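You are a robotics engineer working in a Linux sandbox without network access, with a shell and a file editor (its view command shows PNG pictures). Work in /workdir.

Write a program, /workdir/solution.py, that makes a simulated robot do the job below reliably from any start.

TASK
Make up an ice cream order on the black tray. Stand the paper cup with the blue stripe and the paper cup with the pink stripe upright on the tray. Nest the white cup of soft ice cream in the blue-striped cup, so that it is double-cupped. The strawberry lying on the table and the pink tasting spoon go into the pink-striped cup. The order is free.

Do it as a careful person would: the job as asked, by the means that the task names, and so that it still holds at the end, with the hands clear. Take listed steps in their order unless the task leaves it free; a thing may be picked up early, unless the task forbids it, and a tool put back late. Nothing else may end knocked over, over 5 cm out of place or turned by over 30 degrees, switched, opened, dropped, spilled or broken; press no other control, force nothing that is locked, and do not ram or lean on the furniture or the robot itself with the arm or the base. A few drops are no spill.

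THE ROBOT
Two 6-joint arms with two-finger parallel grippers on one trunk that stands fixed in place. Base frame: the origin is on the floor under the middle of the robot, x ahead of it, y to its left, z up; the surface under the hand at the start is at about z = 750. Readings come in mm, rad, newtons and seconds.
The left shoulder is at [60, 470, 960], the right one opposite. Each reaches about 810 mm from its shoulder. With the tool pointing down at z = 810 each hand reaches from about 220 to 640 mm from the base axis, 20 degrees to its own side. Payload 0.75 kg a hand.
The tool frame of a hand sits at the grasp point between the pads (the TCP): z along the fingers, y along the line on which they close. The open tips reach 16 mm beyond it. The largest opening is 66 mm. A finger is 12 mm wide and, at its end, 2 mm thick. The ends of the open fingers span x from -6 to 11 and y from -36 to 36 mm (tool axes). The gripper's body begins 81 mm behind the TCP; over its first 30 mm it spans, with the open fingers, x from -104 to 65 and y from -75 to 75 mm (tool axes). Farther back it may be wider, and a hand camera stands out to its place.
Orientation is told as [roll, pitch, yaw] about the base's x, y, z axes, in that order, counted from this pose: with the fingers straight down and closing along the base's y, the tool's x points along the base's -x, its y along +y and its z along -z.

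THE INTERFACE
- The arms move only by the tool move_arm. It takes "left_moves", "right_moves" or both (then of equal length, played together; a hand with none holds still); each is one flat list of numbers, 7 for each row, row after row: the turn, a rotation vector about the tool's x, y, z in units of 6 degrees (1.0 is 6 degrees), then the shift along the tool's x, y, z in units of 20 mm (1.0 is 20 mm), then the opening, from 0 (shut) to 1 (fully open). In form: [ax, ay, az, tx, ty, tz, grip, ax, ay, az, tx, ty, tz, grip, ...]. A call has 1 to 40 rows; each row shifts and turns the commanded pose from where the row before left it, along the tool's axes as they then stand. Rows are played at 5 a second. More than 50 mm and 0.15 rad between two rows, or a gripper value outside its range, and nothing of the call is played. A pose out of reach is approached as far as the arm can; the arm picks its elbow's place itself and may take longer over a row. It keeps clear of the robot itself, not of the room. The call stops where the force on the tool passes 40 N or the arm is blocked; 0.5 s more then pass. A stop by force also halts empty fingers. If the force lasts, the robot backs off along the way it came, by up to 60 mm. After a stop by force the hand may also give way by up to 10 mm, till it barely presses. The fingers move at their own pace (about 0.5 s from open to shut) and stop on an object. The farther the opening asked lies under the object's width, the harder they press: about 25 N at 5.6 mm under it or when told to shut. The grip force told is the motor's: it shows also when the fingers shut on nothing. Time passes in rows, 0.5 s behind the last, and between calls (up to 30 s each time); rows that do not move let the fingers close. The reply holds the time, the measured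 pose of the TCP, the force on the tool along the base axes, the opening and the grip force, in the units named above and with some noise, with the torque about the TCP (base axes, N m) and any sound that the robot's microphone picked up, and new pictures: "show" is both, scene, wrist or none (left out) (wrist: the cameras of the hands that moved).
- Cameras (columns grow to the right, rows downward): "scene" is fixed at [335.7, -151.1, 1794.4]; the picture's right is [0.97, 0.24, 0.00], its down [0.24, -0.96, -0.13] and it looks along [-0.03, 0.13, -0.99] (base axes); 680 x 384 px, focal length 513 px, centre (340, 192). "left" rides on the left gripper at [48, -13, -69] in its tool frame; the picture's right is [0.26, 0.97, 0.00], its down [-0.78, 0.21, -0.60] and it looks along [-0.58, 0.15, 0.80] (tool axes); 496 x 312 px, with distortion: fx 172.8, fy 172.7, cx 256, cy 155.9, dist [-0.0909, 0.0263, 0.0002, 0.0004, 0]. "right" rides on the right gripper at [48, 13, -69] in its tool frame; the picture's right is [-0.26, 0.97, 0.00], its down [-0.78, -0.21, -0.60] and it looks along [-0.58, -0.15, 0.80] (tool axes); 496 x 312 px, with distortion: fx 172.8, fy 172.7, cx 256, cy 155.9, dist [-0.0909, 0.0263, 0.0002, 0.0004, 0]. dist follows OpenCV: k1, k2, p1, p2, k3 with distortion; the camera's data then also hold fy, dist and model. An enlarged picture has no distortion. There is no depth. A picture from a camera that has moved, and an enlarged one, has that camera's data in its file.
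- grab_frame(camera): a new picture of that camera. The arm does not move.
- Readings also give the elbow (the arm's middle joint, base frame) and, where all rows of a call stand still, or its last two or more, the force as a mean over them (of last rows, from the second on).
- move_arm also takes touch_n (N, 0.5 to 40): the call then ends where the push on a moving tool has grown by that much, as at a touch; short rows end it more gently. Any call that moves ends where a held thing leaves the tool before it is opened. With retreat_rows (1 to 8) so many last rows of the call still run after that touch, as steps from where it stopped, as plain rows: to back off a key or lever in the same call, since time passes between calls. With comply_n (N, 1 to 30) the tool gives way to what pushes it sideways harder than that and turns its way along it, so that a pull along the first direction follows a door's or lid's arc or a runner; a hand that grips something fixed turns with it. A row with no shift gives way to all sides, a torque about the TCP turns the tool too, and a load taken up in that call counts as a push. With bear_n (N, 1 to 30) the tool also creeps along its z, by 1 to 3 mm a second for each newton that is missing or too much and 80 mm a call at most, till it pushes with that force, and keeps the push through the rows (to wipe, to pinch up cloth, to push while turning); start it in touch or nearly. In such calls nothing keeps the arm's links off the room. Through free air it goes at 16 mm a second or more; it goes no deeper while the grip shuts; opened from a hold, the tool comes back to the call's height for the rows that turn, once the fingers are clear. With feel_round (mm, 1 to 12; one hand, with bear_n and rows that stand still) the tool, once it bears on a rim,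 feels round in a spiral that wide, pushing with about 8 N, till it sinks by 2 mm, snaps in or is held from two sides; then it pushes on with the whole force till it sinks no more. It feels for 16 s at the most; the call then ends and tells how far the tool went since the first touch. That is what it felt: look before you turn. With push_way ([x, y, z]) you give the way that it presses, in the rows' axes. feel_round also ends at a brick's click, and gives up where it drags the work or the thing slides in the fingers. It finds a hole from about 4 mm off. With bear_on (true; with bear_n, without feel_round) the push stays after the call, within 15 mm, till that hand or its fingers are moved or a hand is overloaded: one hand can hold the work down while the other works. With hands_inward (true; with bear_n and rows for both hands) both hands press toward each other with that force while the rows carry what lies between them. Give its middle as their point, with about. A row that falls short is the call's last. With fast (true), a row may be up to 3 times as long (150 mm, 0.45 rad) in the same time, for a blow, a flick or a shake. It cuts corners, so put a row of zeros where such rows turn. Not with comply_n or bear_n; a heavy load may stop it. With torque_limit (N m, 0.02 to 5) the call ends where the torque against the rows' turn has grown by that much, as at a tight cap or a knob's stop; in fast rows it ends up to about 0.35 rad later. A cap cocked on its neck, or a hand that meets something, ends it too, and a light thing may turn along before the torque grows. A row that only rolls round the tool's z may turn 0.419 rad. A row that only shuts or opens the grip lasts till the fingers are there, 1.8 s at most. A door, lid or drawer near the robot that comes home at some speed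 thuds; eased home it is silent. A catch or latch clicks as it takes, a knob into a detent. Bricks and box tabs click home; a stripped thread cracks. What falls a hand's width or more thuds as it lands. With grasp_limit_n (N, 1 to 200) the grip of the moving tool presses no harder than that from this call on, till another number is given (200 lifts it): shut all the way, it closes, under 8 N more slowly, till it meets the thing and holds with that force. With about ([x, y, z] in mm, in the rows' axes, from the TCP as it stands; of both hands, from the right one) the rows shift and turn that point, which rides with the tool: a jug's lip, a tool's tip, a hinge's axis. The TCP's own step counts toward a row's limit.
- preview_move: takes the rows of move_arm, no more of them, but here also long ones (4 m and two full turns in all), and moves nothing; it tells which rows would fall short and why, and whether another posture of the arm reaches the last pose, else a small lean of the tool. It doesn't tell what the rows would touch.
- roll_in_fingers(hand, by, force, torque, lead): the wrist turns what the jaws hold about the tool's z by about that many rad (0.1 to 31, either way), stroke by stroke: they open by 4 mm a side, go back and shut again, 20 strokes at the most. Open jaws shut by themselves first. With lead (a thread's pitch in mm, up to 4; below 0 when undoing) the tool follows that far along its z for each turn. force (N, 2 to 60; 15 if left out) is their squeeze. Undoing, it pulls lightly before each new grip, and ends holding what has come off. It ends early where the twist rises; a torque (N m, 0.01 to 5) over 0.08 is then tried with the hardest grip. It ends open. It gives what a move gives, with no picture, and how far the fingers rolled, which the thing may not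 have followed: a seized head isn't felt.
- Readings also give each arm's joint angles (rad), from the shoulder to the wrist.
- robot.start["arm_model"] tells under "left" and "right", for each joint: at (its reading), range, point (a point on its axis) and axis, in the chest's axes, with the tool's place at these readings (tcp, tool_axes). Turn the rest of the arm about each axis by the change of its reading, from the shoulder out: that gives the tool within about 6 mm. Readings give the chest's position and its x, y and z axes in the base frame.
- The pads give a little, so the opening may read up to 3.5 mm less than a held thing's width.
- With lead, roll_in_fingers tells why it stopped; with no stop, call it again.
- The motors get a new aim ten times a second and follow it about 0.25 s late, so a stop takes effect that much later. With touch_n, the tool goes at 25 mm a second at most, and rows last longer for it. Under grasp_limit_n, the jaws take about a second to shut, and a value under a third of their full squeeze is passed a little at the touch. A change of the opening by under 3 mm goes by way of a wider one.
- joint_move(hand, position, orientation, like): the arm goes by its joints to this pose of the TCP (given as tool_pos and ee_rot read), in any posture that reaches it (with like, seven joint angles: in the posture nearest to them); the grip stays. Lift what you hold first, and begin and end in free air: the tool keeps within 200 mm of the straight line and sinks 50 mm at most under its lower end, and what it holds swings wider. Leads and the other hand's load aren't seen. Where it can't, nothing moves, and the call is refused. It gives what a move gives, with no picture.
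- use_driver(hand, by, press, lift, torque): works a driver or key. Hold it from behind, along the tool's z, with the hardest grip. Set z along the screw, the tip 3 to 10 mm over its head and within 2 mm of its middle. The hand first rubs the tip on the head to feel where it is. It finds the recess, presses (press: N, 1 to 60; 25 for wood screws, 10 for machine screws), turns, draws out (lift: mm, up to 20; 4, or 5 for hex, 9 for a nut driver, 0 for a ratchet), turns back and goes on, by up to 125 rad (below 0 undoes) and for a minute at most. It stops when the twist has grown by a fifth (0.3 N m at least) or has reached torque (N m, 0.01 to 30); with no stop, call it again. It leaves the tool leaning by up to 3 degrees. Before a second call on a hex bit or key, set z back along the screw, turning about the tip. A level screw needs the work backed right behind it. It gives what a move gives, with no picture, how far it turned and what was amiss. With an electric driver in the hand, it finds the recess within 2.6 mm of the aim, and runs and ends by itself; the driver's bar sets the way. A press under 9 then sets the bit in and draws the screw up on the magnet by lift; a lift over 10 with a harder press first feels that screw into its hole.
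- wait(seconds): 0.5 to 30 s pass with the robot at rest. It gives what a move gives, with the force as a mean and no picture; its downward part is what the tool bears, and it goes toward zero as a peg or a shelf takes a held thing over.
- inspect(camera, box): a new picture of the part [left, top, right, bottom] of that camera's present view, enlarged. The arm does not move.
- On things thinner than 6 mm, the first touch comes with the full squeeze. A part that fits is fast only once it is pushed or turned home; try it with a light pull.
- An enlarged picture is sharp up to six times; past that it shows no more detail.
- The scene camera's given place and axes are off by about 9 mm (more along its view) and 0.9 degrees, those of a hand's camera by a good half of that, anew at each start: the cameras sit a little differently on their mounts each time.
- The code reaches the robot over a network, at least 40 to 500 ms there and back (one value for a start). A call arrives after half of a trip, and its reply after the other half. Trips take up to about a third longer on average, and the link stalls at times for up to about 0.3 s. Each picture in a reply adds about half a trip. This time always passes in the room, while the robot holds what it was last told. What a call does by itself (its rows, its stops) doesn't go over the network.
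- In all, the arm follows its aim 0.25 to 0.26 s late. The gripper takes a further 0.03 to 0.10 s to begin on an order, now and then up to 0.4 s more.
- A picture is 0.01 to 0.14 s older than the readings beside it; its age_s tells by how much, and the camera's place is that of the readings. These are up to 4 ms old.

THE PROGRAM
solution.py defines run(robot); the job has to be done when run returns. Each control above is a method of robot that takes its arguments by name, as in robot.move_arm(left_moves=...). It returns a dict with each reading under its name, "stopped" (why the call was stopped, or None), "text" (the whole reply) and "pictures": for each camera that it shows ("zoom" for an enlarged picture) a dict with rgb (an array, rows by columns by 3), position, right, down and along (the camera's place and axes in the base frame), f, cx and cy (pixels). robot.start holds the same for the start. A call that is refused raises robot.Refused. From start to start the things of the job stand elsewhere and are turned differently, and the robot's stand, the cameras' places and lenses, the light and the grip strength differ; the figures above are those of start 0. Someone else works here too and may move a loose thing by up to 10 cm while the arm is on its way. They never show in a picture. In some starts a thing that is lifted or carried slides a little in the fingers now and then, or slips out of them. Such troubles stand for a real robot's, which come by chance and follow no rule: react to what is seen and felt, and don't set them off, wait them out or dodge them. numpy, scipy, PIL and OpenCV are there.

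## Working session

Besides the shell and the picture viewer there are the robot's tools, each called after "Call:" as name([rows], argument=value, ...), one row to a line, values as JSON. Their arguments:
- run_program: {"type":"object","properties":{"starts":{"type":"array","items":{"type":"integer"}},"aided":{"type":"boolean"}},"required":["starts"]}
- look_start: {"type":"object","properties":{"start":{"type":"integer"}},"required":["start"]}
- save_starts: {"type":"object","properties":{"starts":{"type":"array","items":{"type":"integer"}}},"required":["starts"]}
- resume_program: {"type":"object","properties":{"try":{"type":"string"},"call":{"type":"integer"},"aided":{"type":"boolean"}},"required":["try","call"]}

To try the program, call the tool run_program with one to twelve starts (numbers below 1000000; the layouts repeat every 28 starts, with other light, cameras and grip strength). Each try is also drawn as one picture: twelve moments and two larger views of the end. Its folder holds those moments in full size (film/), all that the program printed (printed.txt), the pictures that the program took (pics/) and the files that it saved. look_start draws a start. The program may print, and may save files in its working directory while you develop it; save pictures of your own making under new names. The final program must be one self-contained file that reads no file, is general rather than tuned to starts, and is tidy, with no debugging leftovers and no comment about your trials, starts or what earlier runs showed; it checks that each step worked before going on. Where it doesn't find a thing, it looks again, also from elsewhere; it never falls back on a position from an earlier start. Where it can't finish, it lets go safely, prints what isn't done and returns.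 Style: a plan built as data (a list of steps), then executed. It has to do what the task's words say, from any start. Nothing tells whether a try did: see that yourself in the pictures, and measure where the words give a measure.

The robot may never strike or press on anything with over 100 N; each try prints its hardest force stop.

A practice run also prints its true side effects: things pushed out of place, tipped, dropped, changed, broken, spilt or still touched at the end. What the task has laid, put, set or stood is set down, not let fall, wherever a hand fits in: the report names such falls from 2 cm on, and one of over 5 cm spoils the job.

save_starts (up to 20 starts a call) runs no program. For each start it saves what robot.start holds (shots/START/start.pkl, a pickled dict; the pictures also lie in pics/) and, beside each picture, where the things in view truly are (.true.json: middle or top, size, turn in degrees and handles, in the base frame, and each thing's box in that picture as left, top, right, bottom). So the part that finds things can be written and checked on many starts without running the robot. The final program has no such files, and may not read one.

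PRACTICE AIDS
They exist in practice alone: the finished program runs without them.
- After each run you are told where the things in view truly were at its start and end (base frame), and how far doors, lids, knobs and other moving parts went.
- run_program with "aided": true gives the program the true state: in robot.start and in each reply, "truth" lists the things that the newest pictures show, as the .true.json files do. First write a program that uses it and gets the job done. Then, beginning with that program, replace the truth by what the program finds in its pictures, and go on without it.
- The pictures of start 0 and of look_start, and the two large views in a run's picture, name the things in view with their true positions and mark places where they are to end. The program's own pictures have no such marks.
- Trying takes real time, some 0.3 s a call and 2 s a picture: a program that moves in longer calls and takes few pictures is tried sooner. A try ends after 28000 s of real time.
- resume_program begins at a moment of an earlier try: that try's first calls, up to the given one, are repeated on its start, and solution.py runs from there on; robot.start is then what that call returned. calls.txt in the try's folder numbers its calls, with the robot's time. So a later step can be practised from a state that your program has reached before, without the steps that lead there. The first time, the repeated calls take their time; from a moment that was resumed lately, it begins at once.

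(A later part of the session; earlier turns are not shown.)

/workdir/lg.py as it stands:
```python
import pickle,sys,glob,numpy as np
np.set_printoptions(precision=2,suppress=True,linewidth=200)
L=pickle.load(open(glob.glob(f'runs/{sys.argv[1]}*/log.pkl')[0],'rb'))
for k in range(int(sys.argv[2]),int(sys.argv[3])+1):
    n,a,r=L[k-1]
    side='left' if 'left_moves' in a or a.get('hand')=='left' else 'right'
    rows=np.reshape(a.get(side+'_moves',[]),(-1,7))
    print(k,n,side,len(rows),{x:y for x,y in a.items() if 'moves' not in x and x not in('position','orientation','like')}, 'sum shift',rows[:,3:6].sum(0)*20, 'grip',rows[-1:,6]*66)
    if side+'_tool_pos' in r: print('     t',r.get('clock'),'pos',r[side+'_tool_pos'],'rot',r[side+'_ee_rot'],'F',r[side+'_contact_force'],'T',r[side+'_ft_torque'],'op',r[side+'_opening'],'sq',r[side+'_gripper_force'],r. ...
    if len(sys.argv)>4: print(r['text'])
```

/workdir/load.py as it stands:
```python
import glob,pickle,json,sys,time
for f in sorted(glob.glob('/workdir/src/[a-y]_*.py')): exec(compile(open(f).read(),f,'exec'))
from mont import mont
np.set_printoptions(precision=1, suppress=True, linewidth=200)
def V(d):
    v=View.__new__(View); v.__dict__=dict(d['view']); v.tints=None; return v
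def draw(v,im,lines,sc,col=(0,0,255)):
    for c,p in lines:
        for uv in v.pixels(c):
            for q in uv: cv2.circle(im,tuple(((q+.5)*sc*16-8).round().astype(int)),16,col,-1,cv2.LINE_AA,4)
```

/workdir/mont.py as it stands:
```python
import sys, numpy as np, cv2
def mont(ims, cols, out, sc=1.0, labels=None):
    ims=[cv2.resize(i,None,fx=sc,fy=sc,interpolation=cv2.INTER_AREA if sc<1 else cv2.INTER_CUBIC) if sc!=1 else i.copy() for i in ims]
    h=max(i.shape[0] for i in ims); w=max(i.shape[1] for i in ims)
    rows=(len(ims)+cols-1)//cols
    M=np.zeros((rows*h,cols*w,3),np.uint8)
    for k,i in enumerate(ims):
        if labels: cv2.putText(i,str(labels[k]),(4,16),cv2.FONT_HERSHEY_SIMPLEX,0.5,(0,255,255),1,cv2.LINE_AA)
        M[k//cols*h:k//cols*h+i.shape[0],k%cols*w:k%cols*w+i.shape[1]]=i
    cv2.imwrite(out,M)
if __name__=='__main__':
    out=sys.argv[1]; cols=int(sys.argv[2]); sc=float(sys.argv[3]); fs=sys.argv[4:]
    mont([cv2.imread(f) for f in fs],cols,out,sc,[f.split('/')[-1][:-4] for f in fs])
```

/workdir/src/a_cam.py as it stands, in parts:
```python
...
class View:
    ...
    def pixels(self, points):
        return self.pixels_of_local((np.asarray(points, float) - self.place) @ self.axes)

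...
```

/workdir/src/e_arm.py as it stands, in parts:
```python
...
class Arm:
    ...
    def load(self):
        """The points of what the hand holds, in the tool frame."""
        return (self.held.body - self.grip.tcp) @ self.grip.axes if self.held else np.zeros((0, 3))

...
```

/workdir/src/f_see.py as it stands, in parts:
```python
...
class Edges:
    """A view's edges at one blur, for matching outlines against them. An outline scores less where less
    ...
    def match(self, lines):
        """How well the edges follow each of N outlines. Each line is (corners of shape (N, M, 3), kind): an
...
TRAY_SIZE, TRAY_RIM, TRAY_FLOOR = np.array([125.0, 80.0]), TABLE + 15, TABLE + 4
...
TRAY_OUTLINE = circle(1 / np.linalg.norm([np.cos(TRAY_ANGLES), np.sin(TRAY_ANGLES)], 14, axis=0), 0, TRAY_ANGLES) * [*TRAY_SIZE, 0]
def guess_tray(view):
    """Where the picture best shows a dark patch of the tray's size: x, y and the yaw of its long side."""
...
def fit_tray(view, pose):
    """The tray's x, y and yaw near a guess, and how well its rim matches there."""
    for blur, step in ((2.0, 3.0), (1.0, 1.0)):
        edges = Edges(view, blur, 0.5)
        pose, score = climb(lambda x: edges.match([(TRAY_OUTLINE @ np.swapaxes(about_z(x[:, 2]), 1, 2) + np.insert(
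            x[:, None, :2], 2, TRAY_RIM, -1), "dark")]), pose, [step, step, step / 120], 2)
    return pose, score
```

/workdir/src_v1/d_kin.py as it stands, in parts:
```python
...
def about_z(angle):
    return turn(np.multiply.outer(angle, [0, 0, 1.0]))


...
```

```bash
cd /workdir && cat > sm.sh <<'E'
#!/bin/bash
# short digest of a run's log
for r in "$@"; do echo "=== $r"; grep -v "look at tcp.*corr [^|]*$\|scene, offset\|tray: found\|in place .*True\|cup: found\|spoon: found\|strawberry: found" runs/$r*/printed.txt | cut -c1-${W:-175} | sed 's/; the commanded pose is now.*//; s/move_arm stopped in //'; done
E
chmod +x sm.sh; ./sm.sh 017_start113 017_start119
```

```text
=== 017_start113
SURVEY (call 0)
   missing [] left ['spoon', 'strawberry', 'pink cup', 'blue cup', 'white cup'] others [array([617.3, 590.9]), array([508.2, 590.4])] shift [array([11.6,  6.1,  0.5]), array([
STEP right blue cup -> tray [ 65. -20.   0.] (call 11, t 29.6)
    c12 fingers 66: opening 66.1 squeeze 0.0 tcp [ 304.5 -252.8  964.4] tilt 1 stretch 383
    c20 fingers 57: opening 57.1 squeeze 1.6 tcp [310.7 -61.8 802.4] tilt 55 stretch 504
  [7 c22] holds blue cup: True refit [ 0.  0. -1.] turn 0 op 57.1 sq 2.0 tcp [310.  -63.4 833.2] model-true [2.4 3.  0.1] tilt 0 vs 0
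      white cup: NOT FOUND [] true [351.0, -241.0, 804.0] tilt 0 z [750.0, 858.0]
   !! call 24 row 16 (right hand): the held thing left the tool
  [9 c26] holds blue cup: True refit [0. 0. 0.] turn 0 op 56.9 sq 1.2 tcp [476.6 -72.2 832.2] model-true [ 2.5  2.4 -0.9] tilt 1 vs 0
  [11 c31] holds blue cup: True refit [ 0.  0. -1.] turn 0 op 56.9 sq 1.7 tcp [653.8 -80.  833.1] model-true [ 4.5  1.8 -1. ] tilt 0 vs 0
    c36 fingers 66: opening 65.6 squeeze 0.1 tcp [654.  -80.8 806.6] tilt 55 stretch 549
STEP right white cup -> blue cup [ 0.  0. 26.] (call 39, t 93.6)
    c40 fingers 66: opening 65.6 squeeze 0.1 tcp [ 615.7 -116.4  868.8] tilt 55 stretch 498
    c47 fingers 57: opening 62.2 squeeze 10.0 tcp [ 359.6 -245.   809.8] tilt 55 stretch 410
  [15 c49] holds white cup: True refit [0. 0. 0.] turn 0 op 62.4 sq 10.3 tcp [ 357.6 -246.1  839.3] model-true [ 2.7  2.7 -2.2] tilt 0 vs 1
  [17 c52] right look at tcp [520.4 -83.3 882.2] NOT LEVELLED | held white cup model-true [ 4.1  3.4 -0.4] tilt 1 op 62.4 sq 10.5
    c55 settle(3) [ 0.1 -0.8 -2.9] -> [-1.1  0.  -4.8]
  [18 c56] right look at tcp [650.7 -80.5 893.2] corr [-1.8 -1.6 -2.3] | held white cup model-true [ 2.3  1.3 -1.5] tilt 1 op 62.4 sq 10.4
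  [19 c57] holds white cup: True refit [0. 0. 0.] turn 0 op 62.4 sq 10.4 tcp [650.7 -80.5 893.2] model-true [ 2.3  1.3 -1.5] tilt 1 vs 1
    c61 settle(1.5) [-0.8 -0.5 -1.7] -> [-1.2 -0.9 -2.6]
    c62 fingers 66: opening 66.0 squeeze 0.3 tcp [653.2 -79.3 840.6] tilt 55 stretch 548
STEP left spoon -> pink cup [ 0.  0. 26.] (call 65, t 140.6)
    c67 fingers 26: opening 26.0 squeeze 0.0 tcp [ 300.1  500.  1051.5] tilt 1 stretch 370
  [21 c69] left look at tcp [370.2 160.7 805.6] NOT LEVELLED
    pinch from [389.9 181.3 769.9]
        [391.7 180.  768.8] F [-7.7, 4.0, 5.1] op 26.0 0.0 t 166.0
        [391.7 179.5 767.8] F [-7.8, 4.8, 11.1] op 13.8 0.4 t 168.0
        [391.6 177.8 767.6] F [-14.3, 12.5, 13.6] op 8.3 12.9 t 169.9
        [387.7 183.3 779.2] F [-2.0, 0.2, -9.0] op 7.9 22.9 t 171.6
        [388.2 183.  779.7] F [4.4, -4.6, -2.4] op 7.9 22.9 t 172.6
  [23 c82] holds spoon: True refit [0. 0. 0.] turn 0 op 7.9 sq 22.7 tcp [388.4 179.6 803.2] model-true [ 3.1 -0.5  2.1] tilt 1 vs 0
  [25 c85] left look at tcp [493.7 250.5 905.1] corr [ 0.1  1.8 -0.6] | held spoon model-true [3.  0.4 1.7] tilt 12 op 7.9 sq 22.5
  [26 c87] left look at tcp [400.8 256.2 920.6] corr [-1.1  2.8  0.7] | held spoon model-true [4.2 3.4 1.1] tilt 67 op 7.9 sq 22.8
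      in place pink cup: False (array([-5.6, -5.6,  0. ]), 0.0) [ 3.  -0.1]
  [27 c89] left look at tcp [406.5 295.  970.9] corr [ 0.7 -1.1 -0. ] | held spoon model-true [6.3 3.3 1.5] tilt 12 op 7.9 sq 22.2
  [28 c91] left look at tcp [401.8 259.2 922.9] corr [-0.9  0.6  0.4] | held spoon model-true [ 5.3  3.4 -0.5] tilt 67 op 7.9 sq 22.2
      in place pink cup: False (array([-5.6, -5.6,  0. ]), 0.0) [3.7 2. ]
  [29 c92] holds spoon: True refit [0. 0. 0.] turn 0 op 7.9 sq 22.2 tcp [401.8 259.2 922.9] model-true [ 5.3  3.4 -0.5] tilt 67 vs 67
    c94 fingers 21: opening 21.0 squeeze 0.1 tcp [401.1 259.3 842.5] tilt 55 stretch 492
STEP left strawberry -> pink cup [ 0.  0. 26.] (call 97, t 208.4)
    c98 fingers 46: opening 45.5 squeeze 0.0 tcp [488.8 304.3 894.3] tilt 27 stretch 488
    c107 settle(1.5) [-0.1  1.3 -0.9] -> [-3.2  0.8 -3.3]
    c108 fingers 0: opening 30.8 squeeze 4.9 tcp [682.1 209.3 772.6] tilt 35 stretch 555
  [33 c110] holds strawberry: True refit [0. 0. 0.] turn 0 op 30.8 sq 5.3 tcp [684.  208.5 803.7] model-true [ 3.6  1.8 -2.4] tilt 1 vs 0
      pink cup: NOT FOUND [0.21, 0.2, 0.15] true [416.0, 267.0, 786.0] tilt 0 z [750.0, 821.0]
  [35 c113] left look at tcp [474.9 218.2 904.2] corr [0.2 0.4 0. ] | held strawberry model-true [ 2.2  2.6 -3.3] tilt 35 op 30.8 sq 5.6
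  [36 c115] left look at tcp [424.5 274.2 874.5] corr [-0.9  0.6 -0.2] | held strawberry model-true [ 1.8  2.5 -3. ] tilt 35 op 30.8 sq 5.5
  [37 c116] holds strawberry: True refit [0. 0. 0.] turn 0 op 30.8 sq 5.5 tcp [424.5 274.2 874.5] model-true [ 1.8  2.5 -3. ] tilt 35 vs 36
    c121 fingers 36: opening 35.8 squeeze 0.1 tcp [426.2 271.8 825.9] tilt 0 stretch 414
STEP left pink cup -> tray [-65.  20.   0.] (call 124, t 253.1)
    c125 fingers 66: opening 65.9 squeeze 0.1 tcp [442.2 280.3 881.7] tilt 0 stretch 435
   !! call 132 row 7 (left hand): the held thing left the tool
    c133 fingers 57: opening 56.4 squeeze 2.2 tcp [419.7 261.9 803.6] tilt 55 stretch 470
  [41 c135] holds pink cup: True refit [0. 0. 1.] turn 0 op 56.3 sq 1.5 tcp [419.3 262.  833.2] model-true [3.4 3.3 0.1] tilt 0 vs 0
  [44 c139] holds pink cup: True refit [ 0.  0. -2.] turn 0 op 56.3 sq 1.5 tcp [519.5 -37.  834.7] model-true [2.3 2.6 0.6] tilt 2 vs 0
    c142 fingers 66: opening 65.8 squeeze 0.1 tcp [519.9 -37.1 804.9] tilt 55 stretch 530
SURVEY (call 145)
      spoon: NOT FOUND [] true [512.0, -32.0, 807.0] tilt 85 z [753.0, 862.0]
      strawberry: NOT FOUND [] true [529.0, -51.0, 776.0] tilt 105 z [753.0, 798.0]
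   missing [] left [] others [array([617.3, 590.8]), array([508.2, 590.3])] shift [array([11.9,  1.8,  1.6]), array([4.5, 5.7, 0.2])]
wall 628 calls 160
=== 017_start119
SURVEY (call 0)
      cup: NOT FOUND [] true [273.0, -148.0, 786.0] tilt 0 z [750.0, 821.0]
   missing [] left ['spoon', 'strawberry', 'pink cup', 'blue cup', 'white cup'] others [array([560.2, 542.8]), array([671.1, 543. ])] shift [array([5.1, 0.1, 0.4]), array([-0.
STEP right blue cup -> tray [-65.   0.   0.] (call 13, t 42.0)
    c14 fingers 66: opening 66.3 squeeze 0.0 tcp [ 210.  -238.6  909.6] tilt 4 stretch 307
   !! call 20 row 7 (right hand): the held thing left the tool
   !! call 21 joint_move stopped (right hand): the held thing left the tool
    c21 fingers 56: opening 56.2 squeeze 1.9 tcp [ 282.9 -147.6  801.1] tilt 45 stretch 322
  [8 c23] holds blue cup: True refit [ 0.  0. -2.] turn 0 op 56.2 sq 1.6 tcp [ 281.4 -148.4  831.9] model-true [ 7.1  6.9 -0.1] tilt 0 vs 0
  [11 c28] holds blue cup: True refit [0. 0. 0.] turn 0 op 56.2 sq 1.6 tcp [ 544.8 -101.5  831. ] model-true [ 8.   3.8 -1.9] tilt 0 vs 0
    c33 fingers 66: opening 66.0 squeeze 0.1 tcp [ 543.4 -102.4  804.7] tilt 45 stretch 486
STEP right white cup -> blue cup [ 0.  0. 26.] (call 36, t 112.3)
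    c37 fingers 66: opening 66.0 squeeze 0.0 tcp [ 511.9 -136.2  864.6] tilt 44 stretch 449
    c44 fingers 57: opening 63.4 squeeze 9.6 tcp [ 394.  -116.2  811.7] tilt 55 stretch 462
  [15 c46] holds white cup: True refit [0. 0. 0.] turn 0 op 63.6 sq 10.0 tcp [ 393.1 -117.7  837.2] model-true [5.6 6.  0.6] tilt 1 vs 1
  [17 c49] right look at tcp [ 446.6 -114.2  857.7] NOT LEVELLED | held white cup model-true [6.6 5.6 1.1] tilt 1 op 63.6 sq 9.9
  [18 c53] right look at tcp [ 537.3 -102.4  900.7] corr [-1.1  2.3  0. ] | held white cup model-true [6.3 7.  0.2] tilt 0 op 63.6 sq 10.4
  [19 c54] holds white cup: True refit [0. 0. 0.] turn 0 op 63.6 sq 10.4 tcp [ 537.3 -102.4  900.7] model-true [6.3 7.  0.2] tilt 0 vs 0
    c59 fingers 66: opening 63.6 squeeze 9.1 tcp [ 538.9 -104.9  840.9] tilt 55 stretch 467
STEP left spoon -> pink cup [ 0.  0. 26.] (call 62, t 163.7)
    c64 fingers 26: opening 26.0 squeeze 0.0 tcp [ 300.8  499.5 1056.9] tilt 1 stretch 377
    pinch from [354.3  39.7 769.7]
        [355.5  38.2 770. ] F [-9.1, 11.7, 6.0] op 26.0 0.1 t 192.8
        [356.5  35.1 769. ] F [-9.5, 12.8, 8.3] op 13.4 0.0 t 195.1
        [357.8  33.9 768.9] F [-7.3, 10.1, 8.8] op 8.0 18.6 t 197.8
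        [353.6  38.9 773.7] F [0.8, 1.2, -9.7] op 8.0 18.4 t 199.2
        [354.2  38.8 774.2] F [4.9, -6.1, -0.9] op 8.0 18.1 t 200.4
  [23 c78] holds spoon: True refit [0. 0. 0.] turn 0 op 8.0 sq 18.2 tcp [354.2  40.5 800.1] model-true [ 6.  -2.7  2.3] tilt 1 vs 1
  [25 c81] left look at tcp [470.1 179.7 913.7] corr [1.8 0.7 0.5] | held spoon model-true [ 4.1 -1.7  1.5] tilt 24 op 8.0 sq 18.5
  [26 c83] left look at tcp [515.1 217.1 922.6] corr [-0.7 -0.4 -0.1] | held spoon model-true [ 5.  -1.4 -1.4] tilt 66 op 8.0 sq 18.0
      in place pink cup: False (array([0.7, 0.8, 0.3]), 0.45) [6.5 0.6]
  [27 c85] left look at tcp [467.5 177.9 910.1] corr [ 0.8  0.1 -0.8] | held spoon model-true [ 4.5 -1.5  0.7] tilt 24 op 8.0 sq 18.6
  [28 c87] left look at tcp [515.8 216.9 924.5] corr [-0.9 -0.2  0.3] | held spoon model-true [ 4.7 -1.3 -1.5] tilt 66 op 8.0 sq 18.2
  [29 c88] holds spoon: True refit [0. 0. 0.] turn 0 op 8.0 sq 18.2 tcp [515.8 216.9 924.5] model-true [ 4.7 -1.3 -1.5] tilt 66 vs 67
    c90 fingers 21: opening 21.1 squeeze 0.0 tcp [516.5 217.5 846.5] tilt 42 stretch 510
STEP left strawberry -> pink cup [ 0.  0. 26.] (call 93, t 239.0)
    c94 fingers 46: opening 45.9 squeeze 0.1 tcp [445.5 176.3 892.6] tilt 21 stretch 496
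    c100 fingers 0: opening 32.0 squeeze 3.7 tcp [667.4 161.2 776.6] tilt 36 stretch 582
    c102 settle(6) [-3.8  1.6 -6.9] -> [0.4 0.1 3.1]
  [33 c103] holds strawberry: True refit [0. 0. 0.] turn 0 op 32.0 sq 3.6 tcp [666.8 161.2 811. ] model-true [7.9 8.4 1.1] tilt 1 vs 0
  [35 c106] left look at tcp [464.6 187.7 911.3] corr [ 0.7 -0.   0.2] | held strawberry model-true [12.5  3.7  3.9] tilt 36 op 32.0 sq 4.2
  [36 c108] left look at tcp [501.1 201.  875.3] corr [ 0.2  0.3 -0. ] | held strawberry model-true [12.   2.9  3.9] tilt 36 op 32.0 sq 4.2
  [37 c109] holds strawberry: True refit [0. 0. 0.] turn 0 op 32.0 sq 4.2 tcp [501.1 201.  875.3] model-true [12.   2.9  2.9] tilt 36 vs 36
    c112 fingers 37: opening 37.1 squeeze 0.0 tcp [499.1 199.4 823.9] tilt 0 stretch 516
STEP left pink cup -> table [360.   0.   0.] (call 115, t 284.7)
    c116 fingers 66: opening 65.9 squeeze 0.0 tcp [482.4 181.2 869.7] tilt 0 stretch 517
   !! call 122 row 7 (left hand): the held thing left the tool
    c123 fingers 57: opening 59.0 squeeze 4.2 tcp [502.3 207.1 801.7] tilt 55 stretch 450
  [41 c125] holds pink cup: False refit [0. 0. 0.] turn 0 op 61.2 sq 3.9 tcp [498.4 208.  833.1] model-true [ 4.1  6.2 28. ] tilt 6 vs 1
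Trying again: the pink cup isn't in the left hand.
  [42 c126] holds pink cup: False refit [0. 0. 0.] turn 0 op 61.2 sq 3.9 tcp [498.4 208.  833.1] model-true [ 4.1  6.2 28. ] tilt 6 vs 1
    c127 fingers 77: opening 65.9 squeeze 0.9 tcp [498.  208.1 833.3] tilt 55 stretch 446
SURVEY (call 128)
      spoon: NOT FOUND [] true [511.0, 208.0, 806.0] tilt 103 z [752.0, 861.0]
      strawberry: NOT FOUND [] true [500.0, 200.0, 769.0] tilt 6 z [752.0, 785.0]
   missing [] left ['pink cup'] others [array([560.2, 542.7]), array([671.1, 542.7])] shift [array([ 5.6,  1.3, -0. ]), array([ 1.8, 11.9, -1.8])]
STEP left pink cup -> table [360.   0.   0.] (call 142, t 356.6)
    c144 fingers 66: opening 65.7 squeeze 0.1 tcp [ 295.9  499.  1045.6] tilt 0 stretch 368
    c151 fingers 56: opening 56.2 squeeze 1.9 tcp [508.6 207.4 801.4] tilt 45 stretch 484
  [52 c153] holds pink cup: True refit [ 0.  0. -2.] turn 0 op 56.2 sq 1.3 tcp [507.2 208.4 832.3] model-true [7.  1.8 0.4] tilt 0 vs 0
   !! call 155 row 7 (left hand): the held thing left the tool
  [54 c157] holds pink cup: True refit [0. 0. 0.] turn 0 op 56.2 sq 1.3 tcp [484.2 178.5 832. ] model-true [5.7 3.  0. ] tilt 0 vs 0
  [55 c159] holds pink cup: True refit [0. 0. 0.] turn 0 op 56.2 sq 1.1 tcp [363.6   5.4 830.4] model-true [ 6.2  2.5 -0.6] tilt 0 vs 0
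    c161 fingers 66: opening 66.3 squeeze 0.0 tcp [362.9   7.1 802. ] tilt 45 stretch 504
STEP right pink cup -> tray [ 65. -20.   0.] (call 164, t 416.0)
    c166 fingers 66: opening 66.0 squeeze 0.1 tcp [ 301.3 -496.5 1056.3] tilt 1 stretch 382
    c175 fingers 57: opening 56.7 squeeze 1.5 tcp [363.3  -1.8 803.3] tilt 55 stretch 446
   !! call 176 row 1 (right hand): the held thing left the tool
  [59 c178] holds pink cup: True refit [ 0.   0.  -0.5] turn 0 op 56.5 sq 1.4 tcp [363.9  -2.2 803.2] model-true [6.1 8.6 0.7] tilt 0 vs 1
  [60 c180] holds pink cup: True refit [0. 0. 0.] turn 0 op 56.5 sq 1.4 tcp [360.1  -3.5 833.7] model-true [6.5 8.2 0.1] tilt 1 vs 1
    c184 settle(3) [ 7.  -2.7 13.3] -> [-0.9  0.5 -1.6]
  [63 c186] holds pink cup: True refit [0.  0.  1.5] turn 0 op 56.4 sq 1.4 tcp [ 669.8 -124.7  834. ] model-true [ 9.3  7.1 -0.1] tilt 3 vs 0
    c190 settle(1.5) [1.  1.8 7.8] -> [ 0.4 -0.  -0.9]
    c191 fingers 66: opening 65.6 squeeze 0.3 tcp [ 670.7 -125.2  808.1] tilt 55 stretch 563
SURVEY (call 194)
   missing [] left [] others [array([560.2, 542.7]), array([670.6, 542.7])] shift [array([ 6.5,  1.3, -1.3]), array([ 2. , 11.9, -1.7])]
wall 893 calls 204
```

View /workdir/runs/017_start119/film.png

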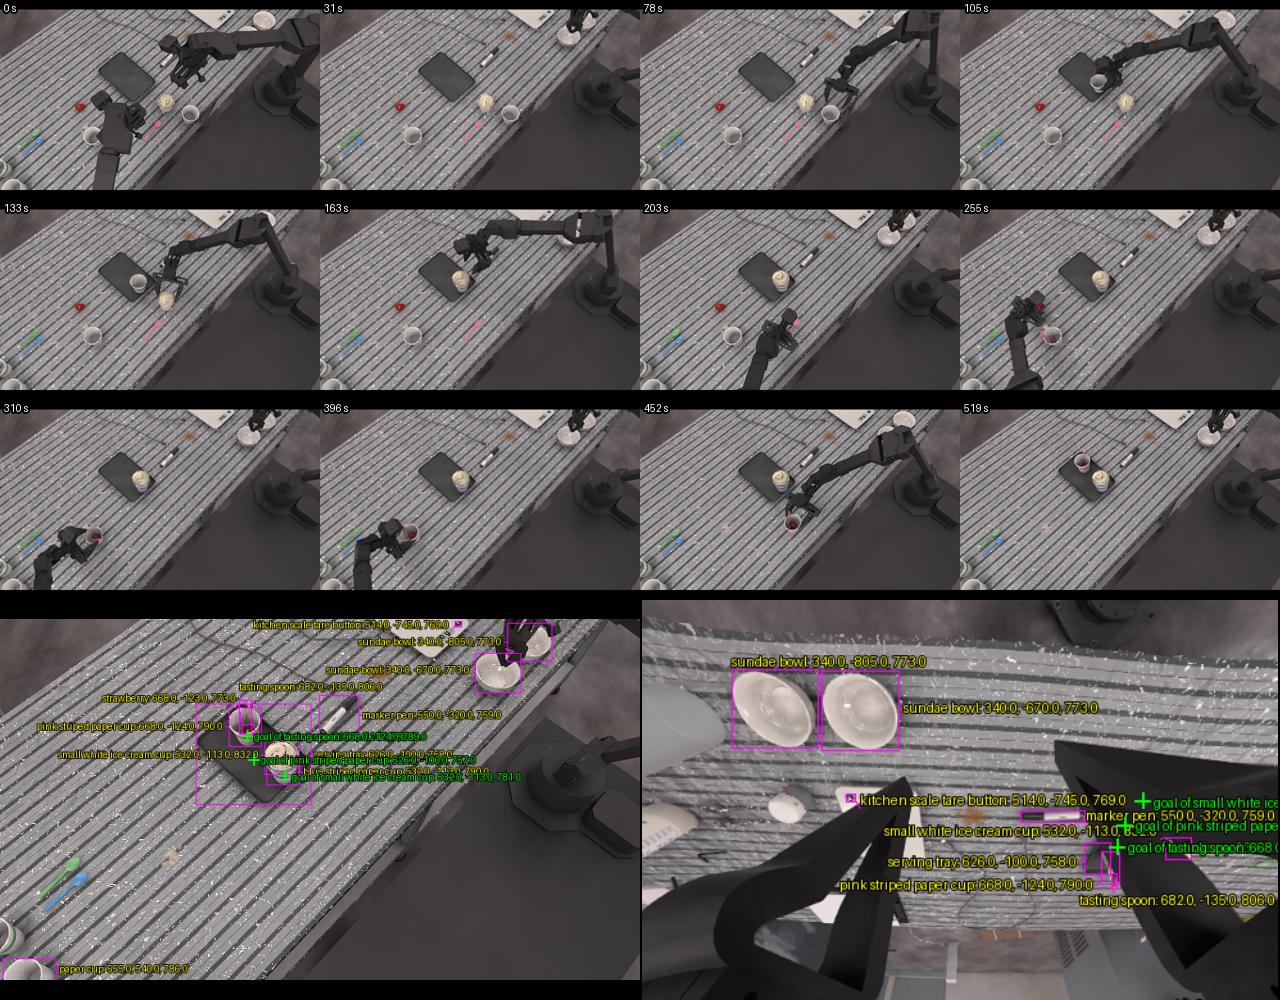

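```bash
cd /workdir && python3 lg.py 017_start119 57 62 | cut -c1-230; python3 lg.py 017_start119 121 127 | cut -c1-250;  python3 lg.py 017_start119 59 59 1 | tail -12; python3 - <<'E'
from load import *
D=pickle.load(open('runs/017_start119/views.pkl','rb'))
v=V(D[0]); g=guess_tray(v); print(g, fit_tray(v,g))
t=[t for t in D[0]['truth'] if 'tray' in t['name']][0]; print(t)
p,s=fit_tray(v,g)
sc=5; im=cv2.resize(cv2.cvtColor(v.rgb,cv2.COLOR_RGB2BGR),None,fx=sc,fy=sc,interpolation=cv2.INTER_CUBIC)
draw(v,im,[((TRAY_OUTLINE@about_z(p[2]).T+[p[0],p[1],TRAY_RIM])[None],0)],sc)
draw(v,im,[((TRAY_OUTLINE+[633,-95,TRAY_RIM])[None],0)],sc,(0,255,0))
c=(v.pixels([626,-100,760])*sc).astype(int); cv2.imwrite('t.png',im[max(c[1]-400,0):c[1]+400,c[0]-500:c[0]+500])
for x in range(605,645,3): print(x, Edges(v,1.0,.5).match([((TRAY_OUTLINE+[x,-95.5,TRAY_RIM])[None],'dark')]).round(2)*100)
E
```

```text
57 move_arm right 1 {} sum shift [-16.36   1.76 -10.8 ] grip [57.]
     t 153.3 pos [546.1, -119.4, 847.1] rot [0.145, -0.986, 1.023] F [13.4, 6.6, -7.8] T [-0.34, -0.12, -0.24] op 63.6 sq 9.4 None
58 move_arm right 1 {} sum shift [ 0.62  1.4  -1.97] grip [57.]
     t 154.4 pos [543.8, -120.5, 846.9] rot [0.152, -0.977, 1.019] F [16.2, 7.2, -11.4] T [0.05, -0.04, -0.09] op 63.6 sq 9.5 None
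59 move_arm right 5 {} sum shift [ 7.69 -0.38  8.27] grip [66.]
     t 156.3 pos [543.9, -120.4, 847.5] rot [0.148, -0.979, 1.023] F [-1.1, -2.1, 0.0] T [0.02, 0.03, 0.19] op 63.6 sq 9.1 None
60 move_arm right 5 {} sum shift [ 12.69  -3.8  -50.07] grip [66.]
     t 158.2 pos [528.7, -165.1, 854.0] rot [0.152, -0.984, 1.012] F [16.0, 6.7, -9.1] T [-0.32, -0.11, -0.22] op 66.0 sq 0.0 None
61 move_arm right 17 {} sum shift [-73.82  33.9  -49.84] grip [66.]
     t 162.6 pos [509.9, -150.5, 942.3] rot [0.089, -0.511, 1.108] F [-0.8, -1.1, -9.8] T [0.16, -0.3, -0.16] op 66.0 sq 0.1 None
62 move_arm right 1 {'show': 'wrist'} sum shift [ 7.55 -1.31 11.15] grip [66.]
     t 163.7 pos [509.7, -149.6, 942.7] rot [0.091, -0.513, 1.106] F [-5.9, -2.1, -2.1] T [-0.09, -0.01, 0.01] op 66.0 sq 0.1 None
121 move_arm left 6 {} sum shift [-23.35  -3.83  43.46] grip [66.]
     t 300.4 pos [499.8, 209.2, 803.7] rot [-0.073, -0.967, -1.455] F [-14.0, 5.2, 6.9] T [-0.17, 0.08, -0.41] op 65.9 sq 0.1 None
122 move_arm left 7 {'grasp_limit_n': 7} sum shift [-4.55 -0.31 -5.22] grip [56.7]
     t 302.9 pos [500.2, 208.9, 803.8] rot [-0.073, -0.967, -1.455] F [-3.4, -0.2, -0.2] T [0.04, -0.08, 0.18] op 58.0 sq 4.2 stopped in row 7 (left hand): the held thing left the tool; the commanded pose is now the measured one
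123 joint_move left 0 {'hand': 'left'} sum shift [0. 0. 0.] grip []
     t 304.5 pos [499.7, 209.1, 803.6] rot [-0.073, -0.963, -1.459] F [-0.7, -0.2, 0.2] T [0.23, -0.15, 0.12] op 59.0 sq 4.2 None
124 move_arm left 4 {} sum shift [-32.79  -3.69 -22.27] grip [58.8]
     t 306.8 pos [495.6, 209.8, 835.1] rot [-0.098, -0.962, -1.443] F [12.5, -3.0, -3.4] T [0.34, -0.23, 0.22] op 61.2 sq 3.9 None
125 grab_frame right 0 {'camera': 'left'} sum shift [0. 0. 0.] grip []
126 grab_frame right 0 {'camera': 'left'} sum shift [0. 0. 0.] grip []
127 move_arm left 3 {} sum shift [ 7.86 -1.81  3.84] grip [66.]
     t 309.4 pos [495.2, 209.9, 835.3] rot [-0.094, -0.96, -1.449] F [8.2, -0.5, -2.7] T [-0.24, 0.19, -0.26] op 65.9 sq 0.9 None
right_tool_pos: [543.9, -120.4, 847.5]
right_ee_rot: [0.148, -0.979, 1.023]
right_contact_force: [-1.1, -2.1, 0.0]
right_mean force: [-1.39, -1.7, -1.29]
right_ft_torque: [0.02, 0.03, 0.19]
right_opening: 63.6
right_gripper_force: 9.1
right_joint angles: [0.429, 0.695, 0.0, 1.583, 1.515, 0.621, -1.897]
right_elbow: [274.8, -370.7, 1152.8]
right joints allow a turn about the tool's z of: [4.887, -1.047]
chest position: [0.1, -0.0, 959.9]
chest axes: [[1.0, 0.0, 0.0], [0.0, 1.0, 0.0], [0.0, 0.0, 1.0]]
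[615. -95.   0.] (array([611.4, -96. ,  -0. ]), np.float32(0.66441333))
{'name': 'serving tray', 'centre': [626.0, -100.0, 758.0], 'size': [160.0, 250.0, 16.0], 'yaw': -90.0, 'tilt': 0, 'foot_top_z': [750.0, 766.0]}
605 [46.]
608 [57.]
611 [64.]
614 [59.]
617 [27.]
620 [10.]
623 [24.]
626 [61.]
629 [81.]
632 [83.]
635 [80.]
638 [41.]
641 [16.]
644 [30.]
```

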